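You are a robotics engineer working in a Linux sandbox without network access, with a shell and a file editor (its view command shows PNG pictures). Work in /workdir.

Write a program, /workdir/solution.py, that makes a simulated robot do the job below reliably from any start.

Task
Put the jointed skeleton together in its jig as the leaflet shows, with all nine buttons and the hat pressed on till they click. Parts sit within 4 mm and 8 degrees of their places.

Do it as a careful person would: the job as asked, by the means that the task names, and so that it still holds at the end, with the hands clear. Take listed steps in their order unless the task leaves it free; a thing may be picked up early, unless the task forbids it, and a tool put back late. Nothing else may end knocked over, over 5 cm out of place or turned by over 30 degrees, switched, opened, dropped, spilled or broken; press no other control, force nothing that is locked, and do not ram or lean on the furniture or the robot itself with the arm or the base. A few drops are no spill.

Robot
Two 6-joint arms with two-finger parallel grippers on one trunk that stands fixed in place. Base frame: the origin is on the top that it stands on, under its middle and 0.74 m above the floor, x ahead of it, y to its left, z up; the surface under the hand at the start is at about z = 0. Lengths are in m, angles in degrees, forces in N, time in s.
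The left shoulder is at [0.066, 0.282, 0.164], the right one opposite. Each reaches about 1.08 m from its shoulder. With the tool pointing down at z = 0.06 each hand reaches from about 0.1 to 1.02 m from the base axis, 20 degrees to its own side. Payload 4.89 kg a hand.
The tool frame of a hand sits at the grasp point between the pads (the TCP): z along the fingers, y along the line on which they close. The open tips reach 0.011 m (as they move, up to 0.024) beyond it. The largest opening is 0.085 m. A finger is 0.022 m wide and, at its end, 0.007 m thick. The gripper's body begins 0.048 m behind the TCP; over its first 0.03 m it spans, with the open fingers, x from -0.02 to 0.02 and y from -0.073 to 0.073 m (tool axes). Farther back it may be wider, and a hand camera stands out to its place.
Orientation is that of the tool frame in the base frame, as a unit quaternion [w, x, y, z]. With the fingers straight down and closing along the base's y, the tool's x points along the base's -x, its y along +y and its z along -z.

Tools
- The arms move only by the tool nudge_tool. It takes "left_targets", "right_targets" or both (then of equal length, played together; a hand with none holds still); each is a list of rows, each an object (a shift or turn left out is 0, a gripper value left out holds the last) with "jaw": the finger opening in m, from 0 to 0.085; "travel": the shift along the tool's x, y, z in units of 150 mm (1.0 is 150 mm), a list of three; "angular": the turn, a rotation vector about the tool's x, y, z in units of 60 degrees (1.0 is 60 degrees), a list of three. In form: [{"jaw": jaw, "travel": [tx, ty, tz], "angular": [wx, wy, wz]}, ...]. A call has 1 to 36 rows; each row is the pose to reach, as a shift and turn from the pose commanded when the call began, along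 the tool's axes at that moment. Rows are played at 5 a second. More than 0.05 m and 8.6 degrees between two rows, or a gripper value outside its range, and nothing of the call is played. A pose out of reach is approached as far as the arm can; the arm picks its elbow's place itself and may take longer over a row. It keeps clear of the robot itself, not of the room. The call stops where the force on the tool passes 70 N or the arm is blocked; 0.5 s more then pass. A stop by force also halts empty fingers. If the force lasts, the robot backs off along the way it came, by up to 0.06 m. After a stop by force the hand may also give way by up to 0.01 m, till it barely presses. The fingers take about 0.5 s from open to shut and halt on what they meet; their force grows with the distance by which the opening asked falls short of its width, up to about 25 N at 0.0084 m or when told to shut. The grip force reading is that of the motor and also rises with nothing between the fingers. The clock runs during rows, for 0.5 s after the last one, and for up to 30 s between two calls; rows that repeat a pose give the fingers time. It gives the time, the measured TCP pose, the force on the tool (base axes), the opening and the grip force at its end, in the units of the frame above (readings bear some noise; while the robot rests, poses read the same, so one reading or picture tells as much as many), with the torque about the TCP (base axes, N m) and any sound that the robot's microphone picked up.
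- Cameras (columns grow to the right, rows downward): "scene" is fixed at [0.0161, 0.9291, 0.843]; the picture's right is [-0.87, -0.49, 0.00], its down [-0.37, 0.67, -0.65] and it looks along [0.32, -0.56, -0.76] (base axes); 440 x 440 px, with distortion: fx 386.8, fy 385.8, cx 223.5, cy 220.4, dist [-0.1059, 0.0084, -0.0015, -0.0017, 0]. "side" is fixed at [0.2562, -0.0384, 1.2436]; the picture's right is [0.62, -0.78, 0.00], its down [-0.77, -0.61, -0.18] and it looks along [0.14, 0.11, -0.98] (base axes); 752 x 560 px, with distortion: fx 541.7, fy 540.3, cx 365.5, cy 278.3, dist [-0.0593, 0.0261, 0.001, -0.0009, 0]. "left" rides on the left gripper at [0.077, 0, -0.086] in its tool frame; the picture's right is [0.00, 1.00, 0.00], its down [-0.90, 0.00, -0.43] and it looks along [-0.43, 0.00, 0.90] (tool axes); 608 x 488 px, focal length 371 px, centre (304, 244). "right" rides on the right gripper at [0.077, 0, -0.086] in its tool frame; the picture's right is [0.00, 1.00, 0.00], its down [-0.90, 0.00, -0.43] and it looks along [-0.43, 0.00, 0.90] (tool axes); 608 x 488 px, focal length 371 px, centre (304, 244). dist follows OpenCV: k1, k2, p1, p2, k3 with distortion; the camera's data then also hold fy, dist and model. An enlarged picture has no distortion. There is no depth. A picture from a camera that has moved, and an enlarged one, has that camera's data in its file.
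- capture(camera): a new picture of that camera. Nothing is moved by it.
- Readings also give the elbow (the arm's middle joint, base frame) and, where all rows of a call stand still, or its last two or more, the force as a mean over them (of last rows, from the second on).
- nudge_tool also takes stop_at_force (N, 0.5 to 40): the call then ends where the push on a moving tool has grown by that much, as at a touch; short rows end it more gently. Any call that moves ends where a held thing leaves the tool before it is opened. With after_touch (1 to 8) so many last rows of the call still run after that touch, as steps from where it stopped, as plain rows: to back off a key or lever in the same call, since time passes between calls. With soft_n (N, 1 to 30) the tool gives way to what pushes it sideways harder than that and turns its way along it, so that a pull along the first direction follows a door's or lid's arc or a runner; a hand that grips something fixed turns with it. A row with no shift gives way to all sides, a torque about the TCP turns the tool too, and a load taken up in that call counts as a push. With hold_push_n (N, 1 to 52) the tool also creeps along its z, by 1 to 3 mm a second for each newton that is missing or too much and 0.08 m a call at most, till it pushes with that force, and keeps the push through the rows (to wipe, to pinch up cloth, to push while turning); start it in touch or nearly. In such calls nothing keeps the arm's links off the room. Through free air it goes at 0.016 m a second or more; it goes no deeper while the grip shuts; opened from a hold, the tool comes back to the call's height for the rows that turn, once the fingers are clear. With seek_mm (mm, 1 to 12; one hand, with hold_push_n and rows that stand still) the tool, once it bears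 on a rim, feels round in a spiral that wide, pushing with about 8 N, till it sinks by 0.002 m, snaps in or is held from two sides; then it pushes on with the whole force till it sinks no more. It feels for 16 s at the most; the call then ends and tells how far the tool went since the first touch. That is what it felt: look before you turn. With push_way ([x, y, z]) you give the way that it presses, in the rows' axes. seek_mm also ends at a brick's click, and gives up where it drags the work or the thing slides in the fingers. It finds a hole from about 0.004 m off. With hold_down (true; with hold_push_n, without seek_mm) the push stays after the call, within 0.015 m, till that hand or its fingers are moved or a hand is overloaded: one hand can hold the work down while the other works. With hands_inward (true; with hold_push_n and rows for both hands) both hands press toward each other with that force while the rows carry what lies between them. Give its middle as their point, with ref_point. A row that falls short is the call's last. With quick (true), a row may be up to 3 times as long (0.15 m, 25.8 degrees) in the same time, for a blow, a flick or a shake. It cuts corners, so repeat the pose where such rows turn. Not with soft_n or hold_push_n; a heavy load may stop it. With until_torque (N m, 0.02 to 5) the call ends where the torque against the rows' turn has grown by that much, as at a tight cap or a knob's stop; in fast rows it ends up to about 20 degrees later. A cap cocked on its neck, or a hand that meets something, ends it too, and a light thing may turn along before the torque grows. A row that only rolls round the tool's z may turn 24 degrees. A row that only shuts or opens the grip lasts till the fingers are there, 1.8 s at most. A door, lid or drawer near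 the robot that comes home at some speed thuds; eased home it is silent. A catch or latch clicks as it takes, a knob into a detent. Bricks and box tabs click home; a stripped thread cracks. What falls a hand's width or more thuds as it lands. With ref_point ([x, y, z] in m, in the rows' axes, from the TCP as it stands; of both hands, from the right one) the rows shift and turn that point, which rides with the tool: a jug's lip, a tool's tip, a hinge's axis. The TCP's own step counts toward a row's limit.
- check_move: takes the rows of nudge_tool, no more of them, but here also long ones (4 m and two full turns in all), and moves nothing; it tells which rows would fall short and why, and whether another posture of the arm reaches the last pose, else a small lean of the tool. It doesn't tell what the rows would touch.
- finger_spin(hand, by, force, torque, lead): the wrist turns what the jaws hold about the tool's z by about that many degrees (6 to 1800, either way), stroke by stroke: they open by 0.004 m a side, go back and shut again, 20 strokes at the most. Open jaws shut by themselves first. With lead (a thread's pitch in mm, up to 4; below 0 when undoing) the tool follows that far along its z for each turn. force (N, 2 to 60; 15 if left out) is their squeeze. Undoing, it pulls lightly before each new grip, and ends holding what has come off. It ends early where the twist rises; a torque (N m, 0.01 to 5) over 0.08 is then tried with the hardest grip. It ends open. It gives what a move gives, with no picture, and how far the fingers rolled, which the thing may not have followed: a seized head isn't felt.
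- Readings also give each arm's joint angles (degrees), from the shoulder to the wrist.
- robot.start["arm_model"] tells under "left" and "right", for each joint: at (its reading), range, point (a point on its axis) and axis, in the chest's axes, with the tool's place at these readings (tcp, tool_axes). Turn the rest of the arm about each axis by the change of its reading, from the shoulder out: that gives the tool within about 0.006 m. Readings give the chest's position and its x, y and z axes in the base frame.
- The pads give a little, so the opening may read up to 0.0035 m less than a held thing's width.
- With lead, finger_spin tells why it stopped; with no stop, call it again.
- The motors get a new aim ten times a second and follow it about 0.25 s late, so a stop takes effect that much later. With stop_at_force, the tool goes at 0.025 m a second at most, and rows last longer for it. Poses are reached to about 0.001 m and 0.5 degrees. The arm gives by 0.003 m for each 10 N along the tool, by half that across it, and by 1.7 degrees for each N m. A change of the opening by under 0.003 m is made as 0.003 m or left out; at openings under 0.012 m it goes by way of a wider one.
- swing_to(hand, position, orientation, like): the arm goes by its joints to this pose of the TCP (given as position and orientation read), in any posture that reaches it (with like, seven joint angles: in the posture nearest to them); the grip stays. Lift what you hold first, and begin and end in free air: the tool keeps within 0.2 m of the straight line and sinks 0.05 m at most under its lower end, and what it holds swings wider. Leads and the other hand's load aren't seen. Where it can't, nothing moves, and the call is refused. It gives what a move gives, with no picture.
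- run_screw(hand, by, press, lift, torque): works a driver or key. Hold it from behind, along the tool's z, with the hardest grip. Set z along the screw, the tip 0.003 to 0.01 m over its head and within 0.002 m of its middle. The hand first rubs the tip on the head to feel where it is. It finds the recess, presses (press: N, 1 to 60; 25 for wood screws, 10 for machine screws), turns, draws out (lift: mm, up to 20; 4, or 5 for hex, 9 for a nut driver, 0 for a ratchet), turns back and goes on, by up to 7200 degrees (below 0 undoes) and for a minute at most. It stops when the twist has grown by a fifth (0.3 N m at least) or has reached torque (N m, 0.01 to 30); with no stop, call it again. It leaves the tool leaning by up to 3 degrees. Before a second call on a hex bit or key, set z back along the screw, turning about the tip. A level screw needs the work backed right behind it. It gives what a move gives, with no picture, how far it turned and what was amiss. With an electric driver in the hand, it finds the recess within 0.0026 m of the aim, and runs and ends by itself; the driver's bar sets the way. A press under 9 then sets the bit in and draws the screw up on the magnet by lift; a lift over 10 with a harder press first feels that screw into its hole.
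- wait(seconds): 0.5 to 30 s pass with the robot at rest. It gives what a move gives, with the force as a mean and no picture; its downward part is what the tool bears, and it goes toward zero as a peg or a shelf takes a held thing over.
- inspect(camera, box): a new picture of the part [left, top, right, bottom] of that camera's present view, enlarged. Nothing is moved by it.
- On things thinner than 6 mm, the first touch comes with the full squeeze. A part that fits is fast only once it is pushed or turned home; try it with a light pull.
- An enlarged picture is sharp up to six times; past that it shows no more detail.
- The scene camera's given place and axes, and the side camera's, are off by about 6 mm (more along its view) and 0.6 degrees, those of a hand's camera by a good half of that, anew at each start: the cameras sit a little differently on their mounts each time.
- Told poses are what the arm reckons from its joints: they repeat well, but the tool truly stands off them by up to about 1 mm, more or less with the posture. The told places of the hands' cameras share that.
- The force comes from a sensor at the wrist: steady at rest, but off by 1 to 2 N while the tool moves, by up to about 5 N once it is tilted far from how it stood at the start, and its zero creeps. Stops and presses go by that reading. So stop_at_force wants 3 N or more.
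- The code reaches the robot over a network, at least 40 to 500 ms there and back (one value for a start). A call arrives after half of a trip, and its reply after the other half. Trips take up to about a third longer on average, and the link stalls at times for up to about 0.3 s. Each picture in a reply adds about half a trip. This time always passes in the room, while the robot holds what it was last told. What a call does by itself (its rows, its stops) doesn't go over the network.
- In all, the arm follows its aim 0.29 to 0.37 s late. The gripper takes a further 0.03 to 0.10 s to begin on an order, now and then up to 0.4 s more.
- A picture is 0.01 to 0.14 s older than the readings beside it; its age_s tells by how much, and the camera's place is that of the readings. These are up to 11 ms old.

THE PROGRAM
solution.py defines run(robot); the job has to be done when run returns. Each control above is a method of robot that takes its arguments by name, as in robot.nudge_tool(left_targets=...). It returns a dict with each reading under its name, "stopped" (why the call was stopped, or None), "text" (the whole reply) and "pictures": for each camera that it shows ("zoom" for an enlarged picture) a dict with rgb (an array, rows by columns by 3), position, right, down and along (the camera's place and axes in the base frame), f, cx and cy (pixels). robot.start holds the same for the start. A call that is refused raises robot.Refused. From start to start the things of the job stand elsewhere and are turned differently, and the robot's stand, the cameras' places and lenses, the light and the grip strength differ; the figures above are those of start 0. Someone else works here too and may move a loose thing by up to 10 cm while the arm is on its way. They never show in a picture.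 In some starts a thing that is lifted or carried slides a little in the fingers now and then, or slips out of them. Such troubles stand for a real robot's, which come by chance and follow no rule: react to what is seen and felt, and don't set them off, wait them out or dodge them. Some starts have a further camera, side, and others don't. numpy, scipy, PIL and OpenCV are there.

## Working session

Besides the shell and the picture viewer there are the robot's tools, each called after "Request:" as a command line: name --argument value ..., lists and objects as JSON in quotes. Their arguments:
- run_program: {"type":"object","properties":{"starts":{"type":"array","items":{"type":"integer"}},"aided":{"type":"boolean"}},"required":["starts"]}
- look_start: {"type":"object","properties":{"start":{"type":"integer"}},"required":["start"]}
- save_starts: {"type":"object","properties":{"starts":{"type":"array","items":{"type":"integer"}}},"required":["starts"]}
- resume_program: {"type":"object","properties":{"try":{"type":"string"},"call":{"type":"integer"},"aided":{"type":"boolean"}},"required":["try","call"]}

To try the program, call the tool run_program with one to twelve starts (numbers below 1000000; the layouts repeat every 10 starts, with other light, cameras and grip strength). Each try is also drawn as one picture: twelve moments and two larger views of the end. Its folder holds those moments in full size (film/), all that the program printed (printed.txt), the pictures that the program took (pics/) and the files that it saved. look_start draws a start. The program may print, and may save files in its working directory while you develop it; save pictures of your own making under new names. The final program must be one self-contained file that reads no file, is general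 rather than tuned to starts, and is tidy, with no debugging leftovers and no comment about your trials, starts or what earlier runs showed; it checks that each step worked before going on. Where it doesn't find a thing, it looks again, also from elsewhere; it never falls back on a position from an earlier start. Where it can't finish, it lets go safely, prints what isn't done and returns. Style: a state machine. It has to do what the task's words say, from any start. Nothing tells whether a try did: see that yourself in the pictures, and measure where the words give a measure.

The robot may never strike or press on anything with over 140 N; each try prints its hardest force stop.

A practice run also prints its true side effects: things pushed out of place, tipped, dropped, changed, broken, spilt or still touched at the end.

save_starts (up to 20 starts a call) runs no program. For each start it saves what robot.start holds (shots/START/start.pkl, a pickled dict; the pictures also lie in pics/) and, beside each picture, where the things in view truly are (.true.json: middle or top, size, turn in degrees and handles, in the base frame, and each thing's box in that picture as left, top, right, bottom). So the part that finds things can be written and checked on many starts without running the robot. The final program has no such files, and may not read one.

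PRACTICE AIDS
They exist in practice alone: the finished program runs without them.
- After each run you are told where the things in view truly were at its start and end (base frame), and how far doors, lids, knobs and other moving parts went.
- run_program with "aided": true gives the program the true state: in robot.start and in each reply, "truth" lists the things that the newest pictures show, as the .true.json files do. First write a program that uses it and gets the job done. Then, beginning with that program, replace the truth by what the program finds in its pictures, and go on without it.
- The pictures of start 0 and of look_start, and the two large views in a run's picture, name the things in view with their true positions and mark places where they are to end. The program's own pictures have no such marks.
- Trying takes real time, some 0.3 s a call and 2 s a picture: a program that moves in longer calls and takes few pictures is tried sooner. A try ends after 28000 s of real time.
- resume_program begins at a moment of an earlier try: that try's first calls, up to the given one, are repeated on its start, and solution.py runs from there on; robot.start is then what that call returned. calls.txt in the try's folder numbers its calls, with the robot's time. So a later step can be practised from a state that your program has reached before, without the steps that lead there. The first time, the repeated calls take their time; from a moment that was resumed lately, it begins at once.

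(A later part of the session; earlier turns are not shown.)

```bash
cd /workdir && ls && cat build.sh && wc -l src/*.py dev/*.py && cat src/00_head.py src/10_parts.py
```

```text
build.sh
dev
pics
runs
shots
solution.py
src
start0
#!/bin/sh
cd /workdir
if [ "$1" = final ]; then cat src/*.py > solution.py; else cat src/*.py dev/debug.py $1 > solution.py; fi
python3 -c "import ast;ast.parse(open('/workdir/solution.py').read())" && wc -l solution.py
   88 src/00_head.py
  148 src/10_parts.py
  202 src/20_vision.py
  156 src/30_model.py
   92 src/40_arm.py
   63 src/50_grips.py
  400 src/60_job.py
   52 dev/base.py
   63 dev/debug.py
   29 dev/fit2.py
   34 dev/fitcoll.py
   27 dev/fitshape.py
    9 dev/grid.py
   29 dev/kin.py
   30 dev/lib.py
   21 dev/meas.py
    9 dev/ortho.py
   19 dev/polar.py
    8 dev/show.py
    7 dev/t_model.py
    6 dev/truth.py
 1492 total
"""Assembles the jointed skeleton in its jig, in the order of the leaflet.

Lengths are in metres (the drawings of the parts in millimetres), angles in degrees, and a pose is a
4 x 4 matrix in the base frame.
"""
from collections import Counter
from copy import copy
from dataclasses import dataclass

import cv2
import numpy as np
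from scipy.spatial.transform import Rotation

MM = 0.001


# ---------------------------------------------------------------- geometry

def turn(axis, angle):
    """Pose (or stack of poses) turned about the x, y or z axis."""
    angle = np.radians(angle)
    i, j = {"x": (1, 2), "y": (2, 0), "z": (0, 1)}[axis]
    pose = np.broadcast_to(np.eye(4), np.shape(angle) + (4, 4)).copy()
    pose[..., i, i] = pose[..., j, j] = np.cos(angle)
    pose[..., j, i] = np.sin(angle)
    pose[..., i, j] = -np.sin(angle)
    return pose


def shift(x, y, z):
    pose = np.eye(4)
    pose[:3, 3] = x, y, z
    return pose


def flat(x, y, z, yaw):
    """Pose of something that lies level."""
    return shift(x, y, z) @ turn("z", yaw)


def twist(step):
    """Pose from a shift and a rotation vector in radians."""
    pose = shift(*step[:3])
    pose[:3, :3] = Rotation.from_rotvec(step[3:6]).as_matrix()
    return pose


def untwist(pose):
    return np.r_[pose[:3, 3], Rotation.from_matrix(pose[:3, :3]).as_rotvec()]


def inverse(pose):
    return np.linalg.inv(pose)


def apply(pose, points):
    return np.asarray(points) @ pose[:3, :3].T + pose[:3, 3]


def yaw_of(pose):
    return np.degrees(np.arctan2(pose[1, 0], pose[0, 0]))


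def tilt_of(pose):
    return np.degrees(np.arccos(np.clip(pose[2, 2], -1, 1)))


def angle_between(a, b):
    return np.degrees(np.linalg.norm(untwist(inverse(a) @ b)[3:]))


def distance(a, b):
    """Horizontal distance of two poses."""
    return np.linalg.norm(a[:2, 3] - b[:2, 3])


def wrap(angle):
    return (angle + 180) % 360 - 180


def segment_distance(points, start, end):
    way = end - start
    part = ((points - start) * way).sum(-1) / np.maximum((way * way).sum(-1), 1e-12)
    return np.linalg.norm(points - start - np.clip(part, 0, 1)[..., None] * way, axis=-1)


DOWN = turn("y", 180)



# ---------------------------------------------------------------- the parts

PLATE, PEG_TOP = 8 * MM, 22 * MM
PALE, ORANGE, PURPLE = (1, 0, 0), (1, 0, -1), (1.2, -1.5, 0.3)      # colour weights that make a part stand out
COMPASS = turn("z", np.arange(0, 360, 2.0))[:, :2, 0]


def pair(u, v, radius):
    return [(u, v, radius), (-u, v, radius)]


class Shape:
    """A flat part, drawn as a union of convex hulls of circles (u, v, radius), with its origin on its underside."""

    def __init__(self, name, hulls, tint=PALE, height=PLATE, pegs=(), peg_top=PEG_TOP, symmetry=1, printed=False,
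                 lean=np.eye(4)):
        self.name, self.tint, self.height, self.symmetry = name, np.float32(tint), height, symmetry
        self.wall = 0 if printed else height
        self.hulls = [np.array(hull, float) * MM for hull in hulls]
        self.bounds = [(hull[:, :2] @ COMPASS.T + hull[:, 2:]).max(0) for hull in self.hulls]
        self.pegs = np.array([(u * MM, v * MM, peg_top) for u, v in pegs]).reshape(-1, 3)
        self.top = peg_top if pegs else height
        rims = [self.rim_of(hull) for hull in self.hulls]
        self.solids = [prism(points[::2], 0, height) for points, _ in rims]
        self.solids += [prism(peg[:2] + 3.2 * MM * COMPASS[::20], height, peg_top) for peg in self.pegs]
        points, normals = (np.concatenate(column) for column in zip(*rims))
        outer = np.sort(self.hull_gaps(points), 0)[1:].min(0, initial=1.0) > 0.6 * MM
        outer &= points[:, 0] * lean[2, 0] < 0.08        # of a leaning board only the foot is looked for
        self.rim = apply(lean, np.c_[points[outer], np.full(outer.sum(), height)])
        self.normals = apply(lean, np.c_[normals[outer], np.zeros(outer.sum())])
        self.tangents = np.cross(self.normals, lean[:3, 2])
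        self.level = self.rim[:, 2] < height + 0.01
        self.middle = (self.rim[self.level].min(0) + self.rim[self.level].max(0)) / 2
        self.radius = np.linalg.norm(self.rim[self.level] - self.middle, axis=1).max()

    @staticmethod
    def rim_of(hull):
        """Points a millimetre apart round a hull, and their outward normals."""
        farthest = hull[(hull[:, :2] @ COMPASS.T + hull[:, 2:]).argmax(0)]
        corners = farthest[:, :2] + farthest[:, 2:] * COMPASS
        corners = np.r_[corners, corners[:1]]
        run = np.r_[0, np.cumsum(np.linalg.norm(np.diff(corners, axis=0), axis=1))]
        steps = np.linspace(0, run[-1], round(run[-1] / MM), endpoint=False)
        points = np.stack([np.interp(steps, run, corners[:, i]) for i in (0, 1)], 1)
        along = np.roll(points, -1, 0) - np.roll(points, 1, 0)
        return points, along[:, ::-1] * (1, -1) / np.linalg.norm(along, axis=1, keepdims=True)

    def hull_gaps(self, points):
        reach = points[..., :2] @ COMPASS.T
        return np.array([(reach - bound).max(-1) for bound in self.bounds])

    def gap(self, points):
        """How far points of the part's own frame lie outside its outline (below 0: inside)."""
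        return self.hull_gaps(points).min(0)


def prism(points, low, high):
    return np.concatenate([np.c_[points, np.full(len(points), z)] for z in (low, high)])


def link_bone(name, length):
    ends = [[(0, length / 2, 11)], [(0, -length / 2, 11)]]
    return Shape(name, ends + [[(0, length / 2, 6.85), (0, -length / 2, 6.85)]], symmetry=2)


def shin_bone(name, toe):
    return Shape(name, [[(0, 0, 11)], [(0, 0, 6.8), (0, -67, 6.8)], [(0, -69, 9), (toe, -73, 5.5)]], pegs=[(0, 0)])


RIB_CAGE = Shape(
    "rib cage",
    [[(0, 0, 11)], [(46, -22, 11)], [(-46, -22, 11)], [(0, -8, 8), (0, -120, 8)],
     pair(37, -21, 6) + pair(34.6, -57.4, 6) + pair(16, -71, 13), pair(28, -127, 11) + pair(23, -116, 6) + [(0, -132, 10)]],
    pegs=[(0, 0), (46, -22), (-46, -22), (28, -127), (-28, -127)])
FOREARM = Shape(
    "forearm",
    [[(0, 0, 11)], [(0, 0, 6.8), (0, -55, 6.8)], [(0, -60, 11.5)], [(0, -79, 3.5), (0, -60, 5)]]
    + [[(14.1 * s, -72.6, 3.1), (8.1 * s, -60.5, 3.1)] for s in (1, -1)]
    + [[(6.9 * s, -77.6, 3.3), (4 * s, -60.5, 5)] for s in (1, -1)],
    pegs=[(0, 0)])
LEFT_SHIN, RIGHT_SHIN = shin_bone("left shin", -26), shin_bone("right shin", 26)
UPPER_ARM, THIGH = link_bone("upper arm", 66), link_bone("thigh", 82)
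SKULL = Shape("skull", [[(0, 0, 11)], [(0, 0, 7), (0, 20, 7)], [(0, 50, 27)] + pair(7.7, 23.1, 8.3)],
              pegs=[(0, 68)], peg_top=14 * MM)
HAT = Shape("hat", [pair(24, -2, 4.2), pair(15, 2, 0.1) + pair(16.9, 29.9, 0.1)], tint=PURPLE)
BUTTON = Shape("button", [[(0, 0, 8)]], tint=ORANGE, height=11 * MM, symmetry=360)
KIT = {RIB_CAGE: 1, FOREARM: 2, LEFT_SHIN: 1, RIGHT_SHIN: 1, UPPER_ARM: 2, THIGH: 2, SKULL: 1, BUTTON: 9, HAT: 1}


def slot(u, v, yaw):
    return flat(u * MM, v * MM, PLATE, yaw)


SLOTS = {                                               # the places printed on the jig; sides as the leaflet shows them
    "rib cage": (RIB_CAGE, slot(0, 0, 0)),
    "left forearm": (FOREARM, slot(-95, -66.3, -8)), "right forearm": (FOREARM, slot(95, -66.3, 14)),
    "left shin": (LEFT_SHIN, slot(-52, -205.4, 6)), "right shin": (RIGHT_SHIN, slot(52, -205.4, -6))}
JOINTS = {                                              # the part that bears a joint's peg, and which of its pegs
    "neck": ("rib cage", 0), "left shoulder": ("rib cage", 2), "right shoulder": ("rib cage", 1),
    "left elbow": ("left forearm", 0), "right elbow": ("right forearm", 0),
    "left hip": ("rib cage", 4), "right hip": ("rib cage", 3),
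    "left knee": ("left shin", 0), "right knee": ("right shin", 0)}
LINKS = {f"{side} {shape.name}": (shape, f"{side} {upper}", f"{side} {lower}")
         for shape, upper, lower in ((UPPER_ARM, "shoulder", "elbow"), (THIGH, "hip", "knee")) for side in ("left", "right")}
STEPS = {**{name: entry[0] for name, entry in (SLOTS | LINKS).items()}, "skull": SKULL,
         **{f"{joint} button": BUTTON for joint in JOINTS}, "hat": HAT}


def jig_print(*names):
    hulls = [np.c_[apply(SLOTS[name][1], hull * (1, 1, 0))[:, :2], hull[:, 2]] for name in names for hull in SLOTS[name][0].hulls]
    return Shape("jig", [hull / MM for hull in hulls], printed=True)


JIG, PRINTS = jig_print(*SLOTS), {name: jig_print(name) for name in SLOTS}
JIG_PLATE = Shape("jig's plate", [pair(135, 125, 0.5) + pair(135, -313, 0.5)])

LEAFLET_WIDTH, LEAFLET_HEIGHT, LEAFLET_SLOPE = 0.426, 0.305, 60
LEAFLET = Shape("leaflet", [[(x / MM, y / MM, 0.1) for x in (0, LEAFLET_HEIGHT) for y in (-LEAFLET_WIDTH / 2, LEAFLET_WIDTH / 2)]],
                height=2 * MM, printed=True, lean=turn("y", -LEAFLET_SLOPE))
LEAFLET.solids = [np.r_[apply(turn("y", -LEAFLET_SLOPE), LEAFLET.solids[0]), LEAFLET.solids[0] * (0.62, 1, 1)]]


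@dataclass(eq=False)
class Thing:
    shape: Shape
    pose: np.ndarray
    match: float = 1.0                                  # how much of its outline in view a picture confirmed
    share: float = 1.0                                  # how much of its outline was in view

    @property
    def trust(self):
        return self.match * self.share ** 0.4

    @property
    def middle(self):
        return apply(self.pose, self.shape.middle)

    def gap(self, points):
        return self.shape.gap(apply(inverse(self.pose), points))

    def overlaps(self, other):
        return (self.gap(other.outline) < MM).mean() > 0.25

    @property
    def outline(self):
        return apply(self.pose, self.shape.rim[::4])
```

```bash
cd /workdir && cat src/20_vision.py
```

```text
# ---------------------------------------------------------------- seeing

TABLE_AREA = np.array([(-0.06, -0.86), (0.8, 0.86)])
LEVEL = np.array([9, 9, 0.5, 1, 1, 200]) * MM          # how freely a fit may shift (m) and turn (rad) a part
LOOSE = np.array([15, 15, 8, 20, 20, 200]) * MM


def tip_at(opening):
    """How far the fingertips reach beyond the TCP."""
    return np.interp(opening, (0.03, 0.045, 0.06, 0.085), (0.0238, 0.0218, 0.019, 0.011))


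def finger_solids(opening):
    tip, inner = tip_at(opening), opening / 2 - 1.5 * MM
    pad = [(0.012, inner, tip + MM), (0.012, inner + 0.011, tip + MM), (0.012, inner + 0.017, tip - 0.016),
           (0.012, inner, tip - 0.04), (0.012, inner + 0.018, tip - 0.04)]
    link = [(0.016, inner + 0.001, tip - 0.036), (0.012, inner + 0.031, tip - 0.042), (0.02, 0.006, -0.06), (0.01, 0.07, -0.07)]
    return [np.r_[np.multiply(part, (1, side, 1)), np.multiply(part, (-1, side, 1))]
            for part in (pad, link) for side in (1, -1)]


def camera_pose(data):
    pose = shift(*data["position"])
    pose[:3, :3] = Rotation.from_matrix(np.c_[data["right"], data["down"], data["along"]]).as_matrix()
    return pose


class Picture:
    """A picture from a hand's camera, with a mask of what the fingers and other things hide."""

    def __init__(self, data, correction):
        self.rgb = np.float32(data["rgb"])
        self.told = camera_pose(data)
        self.camera = self.told @ correction
        self.focal, self.centre = data["f"], np.array([data["cx"], data["cy"]]) - 0.5
        self.hidden = np.zeros(self.rgb.shape[:2], np.float32)

    def project(self, points):
        local = (points - self.camera[:3, 3]) @ self.camera[:3, :3]
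        return np.float32(self.centre + self.focal * local[..., :2] / np.maximum(local[..., 2:], 5 * MM))

    def pixel_size(self, point):
        return max((point - self.camera[:3, 3]) @ self.camera[:3, 2], 0.05) / self.focal

    def sample(self, image, points):
        return cv2.remap(image, self.project(points), None, cv2.INTER_LINEAR, borderMode=cv2.BORDER_REPLICATE)

    def shows(self, points):
        return cv2.remap(self.hidden, self.project(points), None, cv2.INTER_LINEAR, borderValue=1.0) == 0

    def behind(self, pose, solids):
        """The same picture, in which these convex solids hide what lies behind them."""
        other = copy(self)
        other.hidden = self.hidden.copy()
        for solid in solids:
            outline = cv2.convexHull(self.project(apply(pose, solid)))
            cv2.fillConvexPoly(other.hidden, np.int32(outline.round()), 1.0)
        return other

    def fall(self, points, tint):
        """How steeply a tint falls off along each row of points."""
        profiles = cv2.GaussianBlur(self.sample(self.rgb, points) @ tint, (7, 3), 1.2, sigmaY=0.6)
        return np.maximum(profiles[:, :-2] - profiles[:, 2:], 0) * self.shows(points[:, 1:-1])

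    def edges(self, shape, pose, reach):
        """Looks for a shape's outline within reach of a pose. A wall that faces the camera shows two edges.

        Gives the outline points that have an edge, the normals of the planes of sight through these edges, the
        points' offsets from the planes, which of them face the camera, and how many points were in view.
        """
        rim, normals = apply(pose, shape.rim), shape.normals @ pose[:3, :3].T
        step = max(0.5 * self.pixel_size(rim.mean(0)), 0.1 * MM)
        count = int(np.ceil(reach / step)) + 3
        points = rim[:, None] + step * np.arange(-count, count + 1)[:, None] * normals[:, None]
        in_view = self.shows(points[:, count - 3:count + 4]).all(1)
        fall = self.fall(points, shape.tint)
        facing = (((self.camera[:3, 3] - rim) * normals).sum(1) > 0) & (shape.wall > 0)
        fall[facing] += self.fall(points - shape.wall * pose[:3, 2], shape.tint)[facing]
        nearness = 1 - 0.5 * np.linspace(-1, 1, fall.shape[1]) ** 2
        best = (fall * nearness)[:, 1:-1].argmax(1) + 1
        before, peak, after = (fall[np.arange(len(rim)), best + i] for i in (-1, 0, 1))
        offset = (best + 1 - count + np.clip((after - before) / (4 * peak - 2 * before - 2 * after + 1e-6), -1, 1)) * step
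        found = in_view & (peak > max(3.0, 0.15 * np.percentile(peak, 70)))
        planes = np.cross(rim - self.camera[:3, 3], shape.tangents @ pose[:3, :3].T)
        planes /= (planes * normals).sum(1, keepdims=True)
        return rim[found], planes[found], offset[found], facing[found], in_view.sum()

    def fit(self, shape, pose, freedom=LEVEL, reach=4 * MM):
        """The thing of this shape that lies near a pose."""
        motion, match, share = align([(self, Thing(shape, pose))], freedom, reach)
        return Thing(shape, motion @ pose, match, share)

    def is_printed(self, thing):
        """Tells a bone's print on the jig from a bone, which is yellower than the jig."""
        rim, normals = thing.shape.rim, thing.shape.normals
        inner, outer = (self.sample(self.rgb, apply(thing.pose, rim + way * normals)[None])[0] + 1 for way in (-3 * MM, 4 * MM))
        return np.median(np.log(inner[:, 1] / inner[:, 2] * outer[:, 2] / outer[:, 1])) < 0.13

    def glare(self):
        """The mask of what is too bright to show anything."""
        return cv2.morphologyEx(np.uint8(self.rgb[..., 1] > 238), cv2.MORPH_OPEN, np.ones((9, 9)))

    def search(self, shapes, area=TABLE_AREA, floor=0.0, freedom=LEVEL):
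        """Finds the things of these shapes that lie flat and in full view within an area."""
        cell = 2 * MM
        grid = np.stack(np.meshgrid(*(np.arange(low, high, cell) for low, high in area.T)), -1)
        found = []
        for shape in shapes:
            points = np.dstack([grid, np.full(grid.shape[:2], floor + shape.height)])
            in_view = np.uint8(self.shows(points))
            left, top, width, height = cv2.boundingRect(in_view)
            if min(width, height) < 10:
                continue
            crop = np.s_[top:top + height, left:left + width]
            blur = 0.4 * cell / self.pixel_size(points[crop].mean((0, 1)))
            view = self.sample(cv2.GaussianBlur(self.rgb @ shape.tint, (0, 0), blur), points[crop])
            slope = np.dstack(np.gradient(cv2.GaussianBlur(view, (0, 0), 0.8))[::-1])
            slope *= cv2.erode(in_view[crop], np.ones((3, 3)))[..., None] / (np.linalg.norm(slope, axis=2, keepdims=True) + 4)
            for row, column, yaw in best_matches(slope, shape, cell):
                pose = flat(*grid[crop][row, column], floor, yaw) @ shift(*-shape.middle[:2], 0)
                found.append(self.fit(shape, pose, freedom, 3 * MM + shape.radius / 30))
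        return [thing for thing in found if thing.trust > 0.8]


def best_matches(slope, shape, cell):
    """The cells and turns at which a shape's outline agrees best with a field of edge directions."""
    size = int(shape.radius / cell) + 2
    yaws = np.arange(0, 360 / shape.symmetry, 360 / np.ceil(shape.radius / (1.2 * MM)))
    rim, normals, scores = shape.rim[shape.level] - shape.middle, shape.normals[shape.level], []
    for yaw in yaws:
        columns, rows = np.int32(apply(turn("z", yaw), rim)[:, :2].T / cell + size + 0.5)
        kernel = np.zeros((2 * size + 1, 2 * size + 1, 2), np.float32)
        np.add.at(kernel, (rows, columns), apply(turn("z", yaw), -normals)[:, :2] / len(rows))
        scores.append(sum(cv2.filter2D(slope[..., i], -1, kernel[..., i], borderType=cv2.BORDER_CONSTANT) for i in (0, 1)))
    best = np.max(scores, 0)
    peaks = np.argwhere((best > 0.33) & (best == cv2.dilate(best, np.ones((7, 7)))))
    peaks = sorted(peaks, key=lambda peak: -best[tuple(peak)])[:KIT.get(shape, 1) + 8]
    return [(row, column, yaws[np.argmax([score[row, column] for score in scores])]) for row, column in peaks]


def align(sights, freedom, reach):
    """Moves things together until their outlines lie on the edges of their pictures.

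    Gives the motion, the share of the outlines in view that then has an edge, and the share that is in view.
    """
    middle = np.mean([thing.middle for _, thing in sights], 0)
    grain = max(0.6 * sights[0][0].pixel_size(middle), 0.25 * MM)
    stiffness = np.diag(np.r_[freedom, 0.2 * grain] ** -2.0)
    motion, gone = np.eye(4), np.zeros(7)
    for reach in np.maximum(reach * np.array([1, 1, 0.6, 0.4, 0.25, 0.15, 0.15]), 1.5 * grain):
        *columns, in_view = zip(*(picture.edges(thing.shape, motion @ thing.pose, reach) for picture, thing in sights))
        points, planes, offsets, facing = (np.concatenate(column) for column in columns)
        pivot = apply(motion, middle)
        slopes = np.c_[planes, np.cross(points - pivot, planes), np.ones(len(points))]
        step = robust_step(slopes, offsets - gone[6], max(reach / 3, 0.5 * grain) * (1 + facing), stiffness, gone)
        motion = shift(*pivot) @ twist(step) @ shift(*-pivot) @ motion
        gone += step
    matched = (np.abs(offsets - gone[6]) < 1.5 * grain).sum()
    return motion, matched / max(sum(in_view), 15), sum(in_view) / sum(len(thing.shape.rim) for _, thing in sights)


def robust_step(slopes, offsets, noise, stiffness, gone):
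    """A least-squares step that gives little weight to stray edges and is held back by a prior."""
    step = np.zeros(len(gone))
    for _ in range(4):
        weights = 1 / (noise ** 2 + (offsets - slopes @ step) ** 2) / 4
        step = np.linalg.solve(slopes.T * weights @ slopes + stiffness, slopes.T * weights @ offsets - stiffness @ gone)
    return step


def distinct(things):
    """Of things that overlap, keeps the one that was seen best."""
    kept = []
    for thing in sorted(things, key=lambda thing: -thing.trust):
        near = [other for other in kept if np.linalg.norm(other.middle - thing.middle) < other.shape.radius + thing.shape.radius]
        if not any(other.overlaps(thing) for other in near):
            kept.append(thing)
    return kept


def calibrate(pictures, jig):
    """Finds how a hand's camera really sits, and the jig with it, from pictures of the jig's print."""
    correction, jig, gone = np.eye(4), flat(*jig[:2, 3], 0, yaw_of(jig)), np.zeros(13)
    stiffness = np.diag((np.array([5, 5, 5, 10, 10, 10, 50, 50, 0.01, 2, 2, 100, 0.1]) * MM) ** -2.0)
    for round_ in range(8):
        slopes, offsets = [], []
        middle = apply(jig, JIG.middle)
        for picture in pictures:
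            picture.camera = picture.told @ correction
            seen = picture.fit(JIG, jig, LOOSE, 12 * MM).pose if round_ < 3 else jig
            points, planes, offset, *_ = picture.edges(JIG, seen, 2 * MM)
            offset += ((points - apply(jig @ inverse(seen), points)) * planes).sum(1)
            local, sights = apply(inverse(picture.camera), points), planes @ picture.camera[:3, :3]
            slopes.append(np.c_[-sights, -np.cross(local, sights), planes, np.cross(points - middle, planes), np.ones(len(points))])
            offsets.append(offset - gone[12])
        step = robust_step(np.concatenate(slopes), np.concatenate(offsets), 3 * MM if round_ < 2 else 0.4 * MM, stiffness, gone)
        correction = correction @ twist(step)
        jig = shift(*middle) @ twist(step[6:]) @ shift(*-middle) @ jig
        gone += step
    return correction, jig, np.mean(np.abs(np.concatenate(offsets)) < 0.7 * MM)
```

```bash
cd /workdir && cat src/30_model.py src/40_arm.py
```

```text
# ---------------------------------------------------------------- the robot's shape

BASE = np.array([0.06, 0.42, 0.164])          # the left arm's; the right arm is its mirror image
UPPER, FORE, WRIST, ASIDE, TOOL = 0.425, 0.392, 0.1, 0.134, 0.242
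HAND_BALLS = np.array(                        # x, y, z and radius in the tool's frame
    [(0, 0, z, 0.04) for z in (-0.26, -0.22, -0.18, -0.14, -0.1)]
    + [(0.082, 0, -0.099, 0.02), (-0.042, 0, -0.105, 0.018)]
    + [(0, y, z, 0.016) for y in (-0.055, 0.055) for z in (-0.085, -0.06)]
    + [(0, y, -0.035, 0.016) for y in (-0.03, 0.03)]
    + [(0, y, z, 0.011) for y in (-0.016, 0.016) for z in (-0.01, 0.014)])
FINGER_BALLS = HAND_BALLS[:, 2] > -0.02
POST = [((0, 0, 0), (0, 0, 0.02), 0.05), ((0, 0, 0), (0, 0, 0.16), 0.025),
        ((0, 0, 0.16), (-0.1, 0, 0.16), 0.04), ((-0.08, 0, 0.16), (-0.35, 0, 0.9), 0.035)]
POST = [np.array(column, float)[None] for column in zip(*POST)]
WALL = 0.77
ROW_SHIFT, ROW_TURN = 0.04, 7.5
SELF_GAP, ROOM_GAP, AMPLE = 0.018, 0.004, 0.015       # the least gaps to keep, and what is ample beyond them
RESTS = np.array([(heading, 0.33, 0.32, 0, 0, 0) for heading in (60, 105, 160)], float)


def mirror_of(side):
    return np.array([1.0, 1.0 if side == "left" else -1.0, 1.0, 1.0])


def posture_of(side, pose):
    """An arm's posture: heading, reach of the wrist, height of the TCP, and the wrist's three angles."""
    mirror = mirror_of(side)
    pose = pose * mirror * mirror[:, None]
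    wrist = pose[..., :3, 3] - TOOL * pose[..., :3, 2] - BASE
    radius = np.maximum(np.hypot(wrist[..., 0], wrist[..., 1]), ASIDE + MM)
    heading = np.degrees(np.arctan2(wrist[..., 1], wrist[..., 0]) + np.arcsin(ASIDE / radius))
    angles = Rotation.from_matrix((turn("z", -heading) @ pose @ DOWN)[..., :3, :3]).as_euler("YXZ", degrees=True)
    return np.stack([wrap(heading), np.sqrt(radius ** 2 - ASIDE ** 2), pose[..., 2, 3], *angles.T], -1)


class Figure:
    """An arm in a series of postures: its tool poses, its links as capsules, and which postures exist."""

    def __init__(self, side, postures):
        heading, reach, height, pitch, roll, spin = np.atleast_2d(postures).T
        plane = turn("z", heading)
        ahead, across, up = (plane[:, :3, i] for i in range(3))
        tool = plane @ turn("y", pitch) @ turn("x", roll) @ turn("z", spin) @ DOWN
        rise = height - TOOL * tool[:, 2, 2] - BASE[2]
        out = reach - WRIST * np.cos(np.radians(pitch))
        high = rise + WRIST * np.sin(np.radians(pitch))
        cosine = (out ** 2 + high ** 2 - UPPER ** 2 - FORE ** 2) / (2 * UPPER * FORE)
        bend = np.arccos(np.clip(cosine, -1, 1))
        lean = np.arctan2(out, high) - np.arctan2(FORE * np.sin(bend), UPPER + FORE * np.cos(bend))

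        def at(along, aside, above):
            return BASE + np.reshape(along, (-1, 1)) * ahead - aside * across + np.reshape(above, (-1, 1)) * up

        elbow = UPPER * np.sin(lean), UPPER * np.cos(lean)
        centre = at(reach, ASIDE, rise)
        knuckle = at(out, ASIDE, high)
        tool[:, :3, 3] = centre + TOOL * tool[:, :3, 2]
        mirror = mirror_of(side)
        links = [(at(0, 0, -0.164), at(0, 0, -0.1), 0.075), (at(0, 0, -0.1), at(0, 0, 0.02), 0.06),
                 (at(0, 0.038, 0), at(0, 0.158, 0), 0.06), (at(0, 0.138, 0), at(elbow[0], 0.138, elbow[1]), 0.05),
                 (at(elbow[0], 0.027, elbow[1]), at(elbow[0], 0.147, elbow[1]), 0.055),
                 (at(elbow[0], 0.007, elbow[1]), at(out, 0.007, high), 0.038),
                 (at(out, -0.013, high), knuckle, 0.04), (knuckle - 0.2 * (centre - knuckle), centre, 0.04),
                 (centre, tool[:, :3, 3] - 0.07 * tool[:, :3, 2], 0.07)]
        self.starts = np.stack([link[0] for link in links], 1) * mirror[:3]
        self.ends = np.stack([link[1] for link in links], 1) * mirror[:3]
        self.radii = np.array([link[2] for link in links])
        self.tool = tool * mirror * mirror[:, None]
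        bend, lean = np.degrees(bend), np.degrees(lean)
        self.possible = ((bend > 12) & (bend < 162) & (np.abs(lean) < 93) & (np.abs(heading) < 168)
                         & (np.abs(spin) < 171) & (np.abs(roll) < 65) & (lean + bend - pitch < 268))

    def link_balls(self, link, count):
        steps = np.linspace(0, 1, count)[:, None]
        start, end = self.starts[:, link, None], self.ends[:, link, None]
        return start + steps * (end - start), np.full(count, self.radii[link])

    def tool_balls(self, balls):
        return balls[:, :3] @ self.tool[:, :3, :3].transpose(0, 2, 1) + self.tool[:, None, :3, 3], balls[:, 3]


def gap_between(balls, starts, ends, radii):
    """Least gap between balls and capsules, for each posture."""
    centres, sizes = balls
    gaps = segment_distance(centres[:, :, None], starts[:, None], ends[:, None]) - sizes[:, None] - radii
    return gaps.min((1, 2))


def join(*groups):
    return np.concatenate([group[0] for group in groups], 1), np.concatenate([group[1] for group in groups])



class Room:
    """Tells how much room an arm has, and finds ways for it."""

    def __init__(self):
        self.leaflet = None

    def furniture_gap(self, balls):
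        centres, sizes = balls
        x, y, z = np.moveaxis(apply(shift(-0.46, 0, 0) if self.leaflet is None else inverse(self.leaflet), centres), -1, 0)
        beside = -1.0 if self.leaflet is None else np.abs(y) - LEAFLET_WIDTH / 2
        ahead = z * np.cos(np.radians(LEAFLET_SLOPE)) - x * np.sin(np.radians(LEAFLET_SLOPE))
        above = z - LEAFLET_HEIGHT * np.sin(np.radians(LEAFLET_SLOPE))
        return (np.minimum(np.maximum(np.maximum(ahead, beside), above), WALL - centres[..., 0]) - sizes).min(1)

    def clearance(self, side, postures, idle, load=None):
        """The room to spare in each posture, while the other arm stands in the posture idle; below 0 won't do."""
        arm, other = Figure(side, postures), Figure(opposite(side), idle)
        hand = arm.tool_balls(HAND_BALLS)
        wrist = join(hand, arm.link_balls(6, 3), arm.link_balls(7, 2))
        whole = join(wrist, arm.link_balls(3, 6), arm.link_balls(4, 3), arm.link_balls(5, 7))
        gaps = [gap_between(wrist, arm.starts[:, :4], arm.ends[:, :4], arm.radii[:4]) - SELF_GAP,
                gap_between(whole, *POST) - SELF_GAP,
                gap_between(whole, other.starts, other.ends, other.radii) - SELF_GAP,
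                self.furniture_gap(whole) - ROOM_GAP,
                (hand[0][..., 2] - hand[1])[:, ~FINGER_BALLS].min(1) - PEG_TOP]
        if load is not None:
            balls = arm.tool_balls(load)
            gaps += [self.furniture_gap(balls), gap_between(balls, *POST)]
            gaps += [gap_between(balls, figure.starts[:, :4], figure.ends[:, :4], arm.radii[:4]) for figure in (arm, other)]
        return np.where(arm.possible, np.min(gaps, 0), -1.0)

    def route(self, side, start, goal, idle, load=None):
        """Tool poses that lead from one posture to another, as low and short as the room allows, or None."""
        ways = [[start, goal]]
        for height in (0, 0.2, 0.36):
            for reach in (None, 0.3, 0.4, 0.5):
                vias = [np.r_[end[0], reach or end[1], max(height, end[2]), end[3:]] for end in (start, goal)]
                ways += [[start, *vias, goal], [start, vias[0], goal], [start, vias[1], goal]]
        ends = self.clearance(side, np.array([start, goal]), idle, load)
        best, least = None, np.inf
        for corners in ways:
            postures = np.concatenate([leg(side, a, b) for a, b in zip(corners, corners[1:])])
            spare = self.clearance(side, postures, idle, load)
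            tight = np.maximum(1 - spare / AMPLE, 0)
            cost = len(postures) + 8 * (tight ** 2).sum() + 30 * postures[:, 2].max()
            if spare.min() > min(ends.min(), 0) - 2 * MM and cost < least:
                best, least = postures, cost
                if len(corners) == 2 and not tight.any():
                    break
        return None if best is None else Figure(side, best).tool


def opposite(side):
    return "right" if side == "left" else "left"


def leg(side, start, goal):
    """Postures after start up to goal, a row apart."""
    tool = Figure(side, np.linspace(start, goal, 9)).tool
    strides = np.linalg.norm(np.diff(tool[:, :3, 3], axis=0), axis=1) / ROW_SHIFT
    turns = Rotation.from_matrix(tool[1:, :3, :3] @ tool[:-1, :3, :3].transpose(0, 2, 1)).magnitude() / np.radians(ROW_TURN)
    return np.linspace(start, goal, int(8 * max(strides.max(), turns.max())) + 2)[1:]


# ---------------------------------------------------------------- moving an arm

class Setback(Exception):
    """Something didn't go as planned."""


class Arm:
    def __init__(self, robot, side):
        self.robot, self.side = robot, side
        self.read(robot.start)
        self.aim = self.pose                              # the pose that the arm was last told
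        self.lens = robot.start["pictures"][side]
        self.mount = inverse(self.pose) @ camera_pose(self.lens)
        self.correction = np.eye(4)                       # from the camera's told pose to its true one

    def read(self, reply):
        w, *axis = reply[f"{self.side}_orientation"]
        self.pose = shift(*reply[f"{self.side}_position"])
        self.pose[:3, :3] = Rotation.from_quat([*axis, w]).as_matrix()
        self.opening = reply[f"{self.side}_width"]
        self.reply = reply

    @property
    def posture(self):
        return posture_of(self.side, self.aim)

    def play(self, poses, jaw=None, **options):
        """Goes through tool poses. Gives the reason if the robot stopped on the way, else None."""
        for first in range(0, len(poses), 20):
            batch = poses[first:first + 20]
            steps = [untwist(inverse(self.aim) @ pose) for pose in batch]
            rows = [{"travel": (step[:3] / 0.15).tolist(), "angular": (np.degrees(step[3:]) / 60).tolist()} for step in steps]
            if jaw is not None:
                rows[0]["jaw"] = float(jaw)
            self.read(self.robot.nudge_tool(**{f"{self.side}_targets": rows}, **options))
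            stopped = self.reply["stopped"]
            if not stopped and "hold_push_n" not in options and np.linalg.norm((self.pose - batch[-1])[:3, 3]) > 0.012:
                stopped = "the arm fell short"
            self.aim = self.pose if stopped or "hold_push_n" in options else batch[-1]
            if stopped:
                return stopped
        return None

    def follow(self, poses, jaw=None):
        """Goes through tool poses in free air, and comes to rest."""
        stopped = self.play([*poses, poses[-1]], jaw)
        if stopped:
            raise Setback(stopped)

    def line(self, goal, stride=ROW_SHIFT):
        step = untwist(inverse(self.aim) @ goal)
        count = int(max(np.linalg.norm(step[:3]) / stride, np.degrees(np.linalg.norm(step[3:])) / ROW_TURN)) + 1
        return [self.aim @ twist(step * (i + 1) / count) for i in range(count)]

    def rise(self, height, jaw=None):
        self.follow(self.line(shift(0, 0, height) @ self.aim, 0.015 if height < 0.06 else 0.03), jaw)

    def settle(self, goal):
        """Goes to a pose and takes out what the joints fall short by."""
        self.follow(self.line(goal, 0.02))
        for _ in range(3):
            error = untwist(inverse(self.pose) @ goal)
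            if np.linalg.norm(error[:2]) < 0.35 * MM and abs(error[2]) < 0.6 * MM and np.degrees(np.linalg.norm(error[3:])) < 0.5:
                break
            self.follow([self.aim @ twist(0.85 * error)])

    def feel(self, way, force):
        """Moves slowly by a shift, or until the hand meets this force. Tells whether it met something."""
        return self.play(self.line(shift(*way) @ self.aim, 2.5 * MM), stop_at_force=force)

    def grip(self, opening):
        self.play([self.aim] * 2, opening)

    def picture(self, point=None, radius=None):
        """A picture of all that the camera sees, or an enlarged one of what lies round a point."""
        if point is None:
            return self.develop(self.robot.capture(camera=self.side)["pictures"][self.side])
        x, y, depth = apply(inverse(self.pose @ self.mount @ self.correction), point)
        focal = self.lens["f"] / depth
        return self.enlarge(self.lens["cx"] + focal * x, self.lens["cy"] + focal * y, focal * radius)

    def enlarge(self, column, row, radius):
        size = np.array(self.lens["rgb"].shape[1::-1])
        half = size / 2 * np.clip(2 * radius / size[1], 0.2, 1)
        middle = np.clip((column, row), half, size - half)
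        box = [int(value) for value in np.r_[middle - half, middle + half].round()]
        return self.develop(self.robot.inspect(camera=self.side, box=box)["pictures"]["zoom"])

    def develop(self, data):
        return Picture(data, self.correction).behind(self.pose, finger_solids(self.opening))
```

```bash
cd /workdir && cat src/50_grips.py; cat dev/debug.py
```

```text
# ---------------------------------------------------------------- ways to hold the parts

PLAY = 3.5 * MM                                           # between a part and each open finger
LOOK, CARRY = 0.07, 0.05                                  # heights for a look at a part, and of a carried part


@dataclass(eq=False)
class Grip:
    hold: np.ndarray                                      # the tool's pose in the part's frame
    width: float
    direct: bool                                          # the part can go into the jig in this grip
    cost: float

    @property
    def opening(self):
        return self.width + 2 * PLAY

    @property
    def fingers(self):
        """Points on the ends of the open fingers, in the part's frame."""
        tip, inner = tip_at(self.opening), self.opening / 2
        return apply(self.hold, [(x, side * (inner + out), tip - up) for x in (-0.011, 0, 0.011) for side in (1, -1)
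                                 for out, up in ((0, 0), (0.007, 0), (0.012, 0.005), (0.014, 0.018))])


def grips_at(u, v, directions, width, direct=False, height=1.5, cost=0.0):
    """Grips that pinch a part at a place of its drawing, upright or, to get it out of a corner, leaning."""
    grips = []
    for direction in directions:
        for yaw in (direction - 90, direction + 90):
            for lean in (0, -15, 15, -30, 30, -45, 45):
                corner = 0.011 * np.sin(np.radians(abs(lean)))
                pinch = -0.011 * np.sign(lean) * min(abs(lean) / 40, 0.9)
                hold = flat(u * MM, v * MM, height * MM + corner - abs(pinch) * corner / 0.011, yaw) @ turn("y", lean) @ DOWN
                hold = hold @ shift(-pinch, 0, -tip_at(width * MM))
                grips.append(Grip(hold, width * MM, direct and not lean, cost + abs(lean) / 10))
    return grips


def peg_grips(shape):
    return [grip for peg in shape.pegs for grip in grips_at(*peg[:2] / MM, range(0, 180, 30), 6, height=9.5, cost=4)]


def link_grips(half):
    shaft = grips_at(0, 0, [0], 13.7, True) + [grip for v in (9, -9) for grip in grips_at(0, v, [0], 13.7, cost=1)]
    return shaft + [grip for end in (1, -1) for direction in (0, 28, -28)
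                    for grip in grips_at(-7 * end * np.sin(np.radians(direction)), end * (half + 7 * np.cos(np.radians(direction))),
                                         [direction], 22, cost=3)]


GRIPS = {
    RIB_CAGE: grips_at(0, -97, [0], 16, True) + peg_grips(RIB_CAGE),
    FOREARM: grips_at(0, -24.5, [0], 13.6, True) + grips_at(0, -36, [0], 13.6, cost=1) + peg_grips(FOREARM),
    UPPER_ARM: link_grips(33),
    THIGH: link_grips(41),
    SKULL: grips_at(0, 0, [0], 22, True) + grips_at(0, 46, [0, 26, -26], 54, cost=1),
    HAT: grips_at(0, 12, [90], 36.2, True) + grips_at(0, 19, [0], 33.5, cost=2),
    BUTTON: grips_at(0, 0, range(0, 180, 15), 16, True, height=3),
}
GRIPS.update({shin: grips_at(0, -28, [0], 13.6, True) + grips_at(0, -44, [0], 13.6, cost=1) + peg_grips(shin)
              for shin in (LEFT_SHIN, RIGHT_SHIN)})


# ================================================================ DEBUG LAYER
import pickle, time, traceback
np.set_printoptions(suppress=True, precision=2, linewidth=200)
_LOG=open('log.txt','w',buffering=1); _print=print
def print(*a,**k):
    _print(*a,**k,file=_LOG)
    if not traceback.extract_stack(limit=2)[0].name in ('call','g','align','_note'): _print(*a,**k)
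_T0=time.time(); _N=[0]; _PICS=[]; _FITS=[]
def _p(pose): return f"({pose[0,3]*1e3:.1f},{pose[1,3]*1e3:.1f},{pose[2,3]*1e3:.1f} y{yaw_of(pose):.1f} t{min(tilt_of(pose),180-tilt_of(pose)):.1f})"
class _Spy:
    def __init__(s, r): s._r=r; s.start=r.start; s.Refused=r.Refused; s.n=0
    def __getattr__(s, name):
        def call(**kw):
            s.n+=1; o=getattr(s._r,name)(**kw)
            if name in ('capture','inspect'):
                _N[0]=s.n; return o
            side='left' if 'left_targets' in kw or kw.get('hand')=='left' else 'right'
            opts={k:v for k,v in kw.items() if 'targets' not in k}
            extra={k:v for k,v in o.items() if k not in ('text','pictures','stopped','clock','chest position','chest axes') and not k.startswith(('left','right'))}
            if opts or extra or o.get('stopped') or VERBOSE:
                print(f"    #{s.n} {name} {side[0]} n={len(kw.get(side+'_targets',[]))} {opts} -> p={np.array(o.get(side+'_position'))*1e3} F={o.get(side+'_contact_force')} w={o.get(side+'_width')} {extra or ''} {(o.get('stopped') or '')[:130]}")
                if 'hold_push_n' in kw and TEXT: print('       ',o['text'][:400].replace('\n',' | '))
            s.clock=o.get('clock'); return o
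        return call
VERBOSE=False; TEXT=True
def _wrap_state(name):
    f=getattr(Job,name)
    def g(self,*a):
        if name in ('choose',) or VERBOSE: pass
        r=f(self,*a)
        if name=='choose' and self.plan and r==self.approach:
            p=self.plan; print(f"[{_SPY.clock}s #{_SPY.n} {time.time()-_T0:.0f}s] {self.step}: {p.arm.side} at {_p(p.thing.pose)} direct={p.direct} lean={180-tilt_of(p.grip.hold):.0f} idle={p.idle[0]} cost={p.cost:.1f}")
        if name=='survey':
            print('survey',_SPY.clock,f'{time.time()-_T0:.0f}s','jig',_p(self.jig),'leaflet',_p(self.room.leaflet),[(a.side,untwist(a.correction)*1e3) for a in self.arms.values()])
            print('  counts',{k.name:sum(t.shape is k for t in self.loose) for k in KIT if sum(t.shape is k for t in self.loose)!=KIT[k]} or 'complete')
        if name in ('survey','check','set_aside','recover'):
            _STATES[_SPY.n]=dict(jig=self.jig,leaflet=self.room.leaflet,loose=[(t.shape.name,t.pose,t.match,t.share) for t in self.loose],fitted={k:t.pose for k,t in self.fitted.items()},corr={k:a.correction for k,a in self.arms.items()},aim={k:a.aim for k,a in self.arms.items()},mount={k:a.mount for k,a in self.arms.items()})
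        if name=='search': print('  search ->',r.__name__)
        return r
    g.__name__=name; setattr(Job,name,g)
_STATES={}
for _n in ('choose','survey','check','set_aside','recover','search'): _wrap_state(_n)
_align=align
def align(sights,freedom,reach):
    r=_align(sights,freedom,reach); fr=traceback.extract_stack(limit=4); who=[f.name for f in fr[:-1]]
    if not {'search','calibrate'}&set(who):
        mid=np.mean([t.middle for _,t in sights],0); d=untwist(r[0])
        print(f"    pic#{_N[0]} {who[-2]}/{sights[0][1].shape.name if who[-1]=='fit' else 'assembly'}: d={(apply(r[0],mid)-mid)*1e3} rot={np.degrees(d[3:])} match={r[1]:.2f} share={r[2]:.2f}")
        _FITS.append((_N[0],[(next((k+' print' for k,v in PRINTS.items() if v is t.shape),t.shape.name),t.pose,r[0]@t.pose) for _,t in sights]))
    return r
_dev=Arm.develop
def _develop(self,data):
    _PICS.append(dict(n=_N[0],side=self.side,pose=self.pose,opening=self.opening,corr=self.correction,data={k:v for k,v in data.items() if k!='rgb'})); return _dev(self,data)
Arm.develop=_develop
def run(robot):
    global _SPY
    _SPY=_Spy(robot); _SPY.clock=0
    try: Job(_SPY).run()
    finally:
        print('END clock',_SPY.clock,'calls',_SPY.n,'pics',len(_PICS),f'{time.time()-_T0:.0f}s')
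        pickle.dump(dict(states=_STATES,pics=_PICS,fits=_FITS),open('log.pkl','wb'))
```

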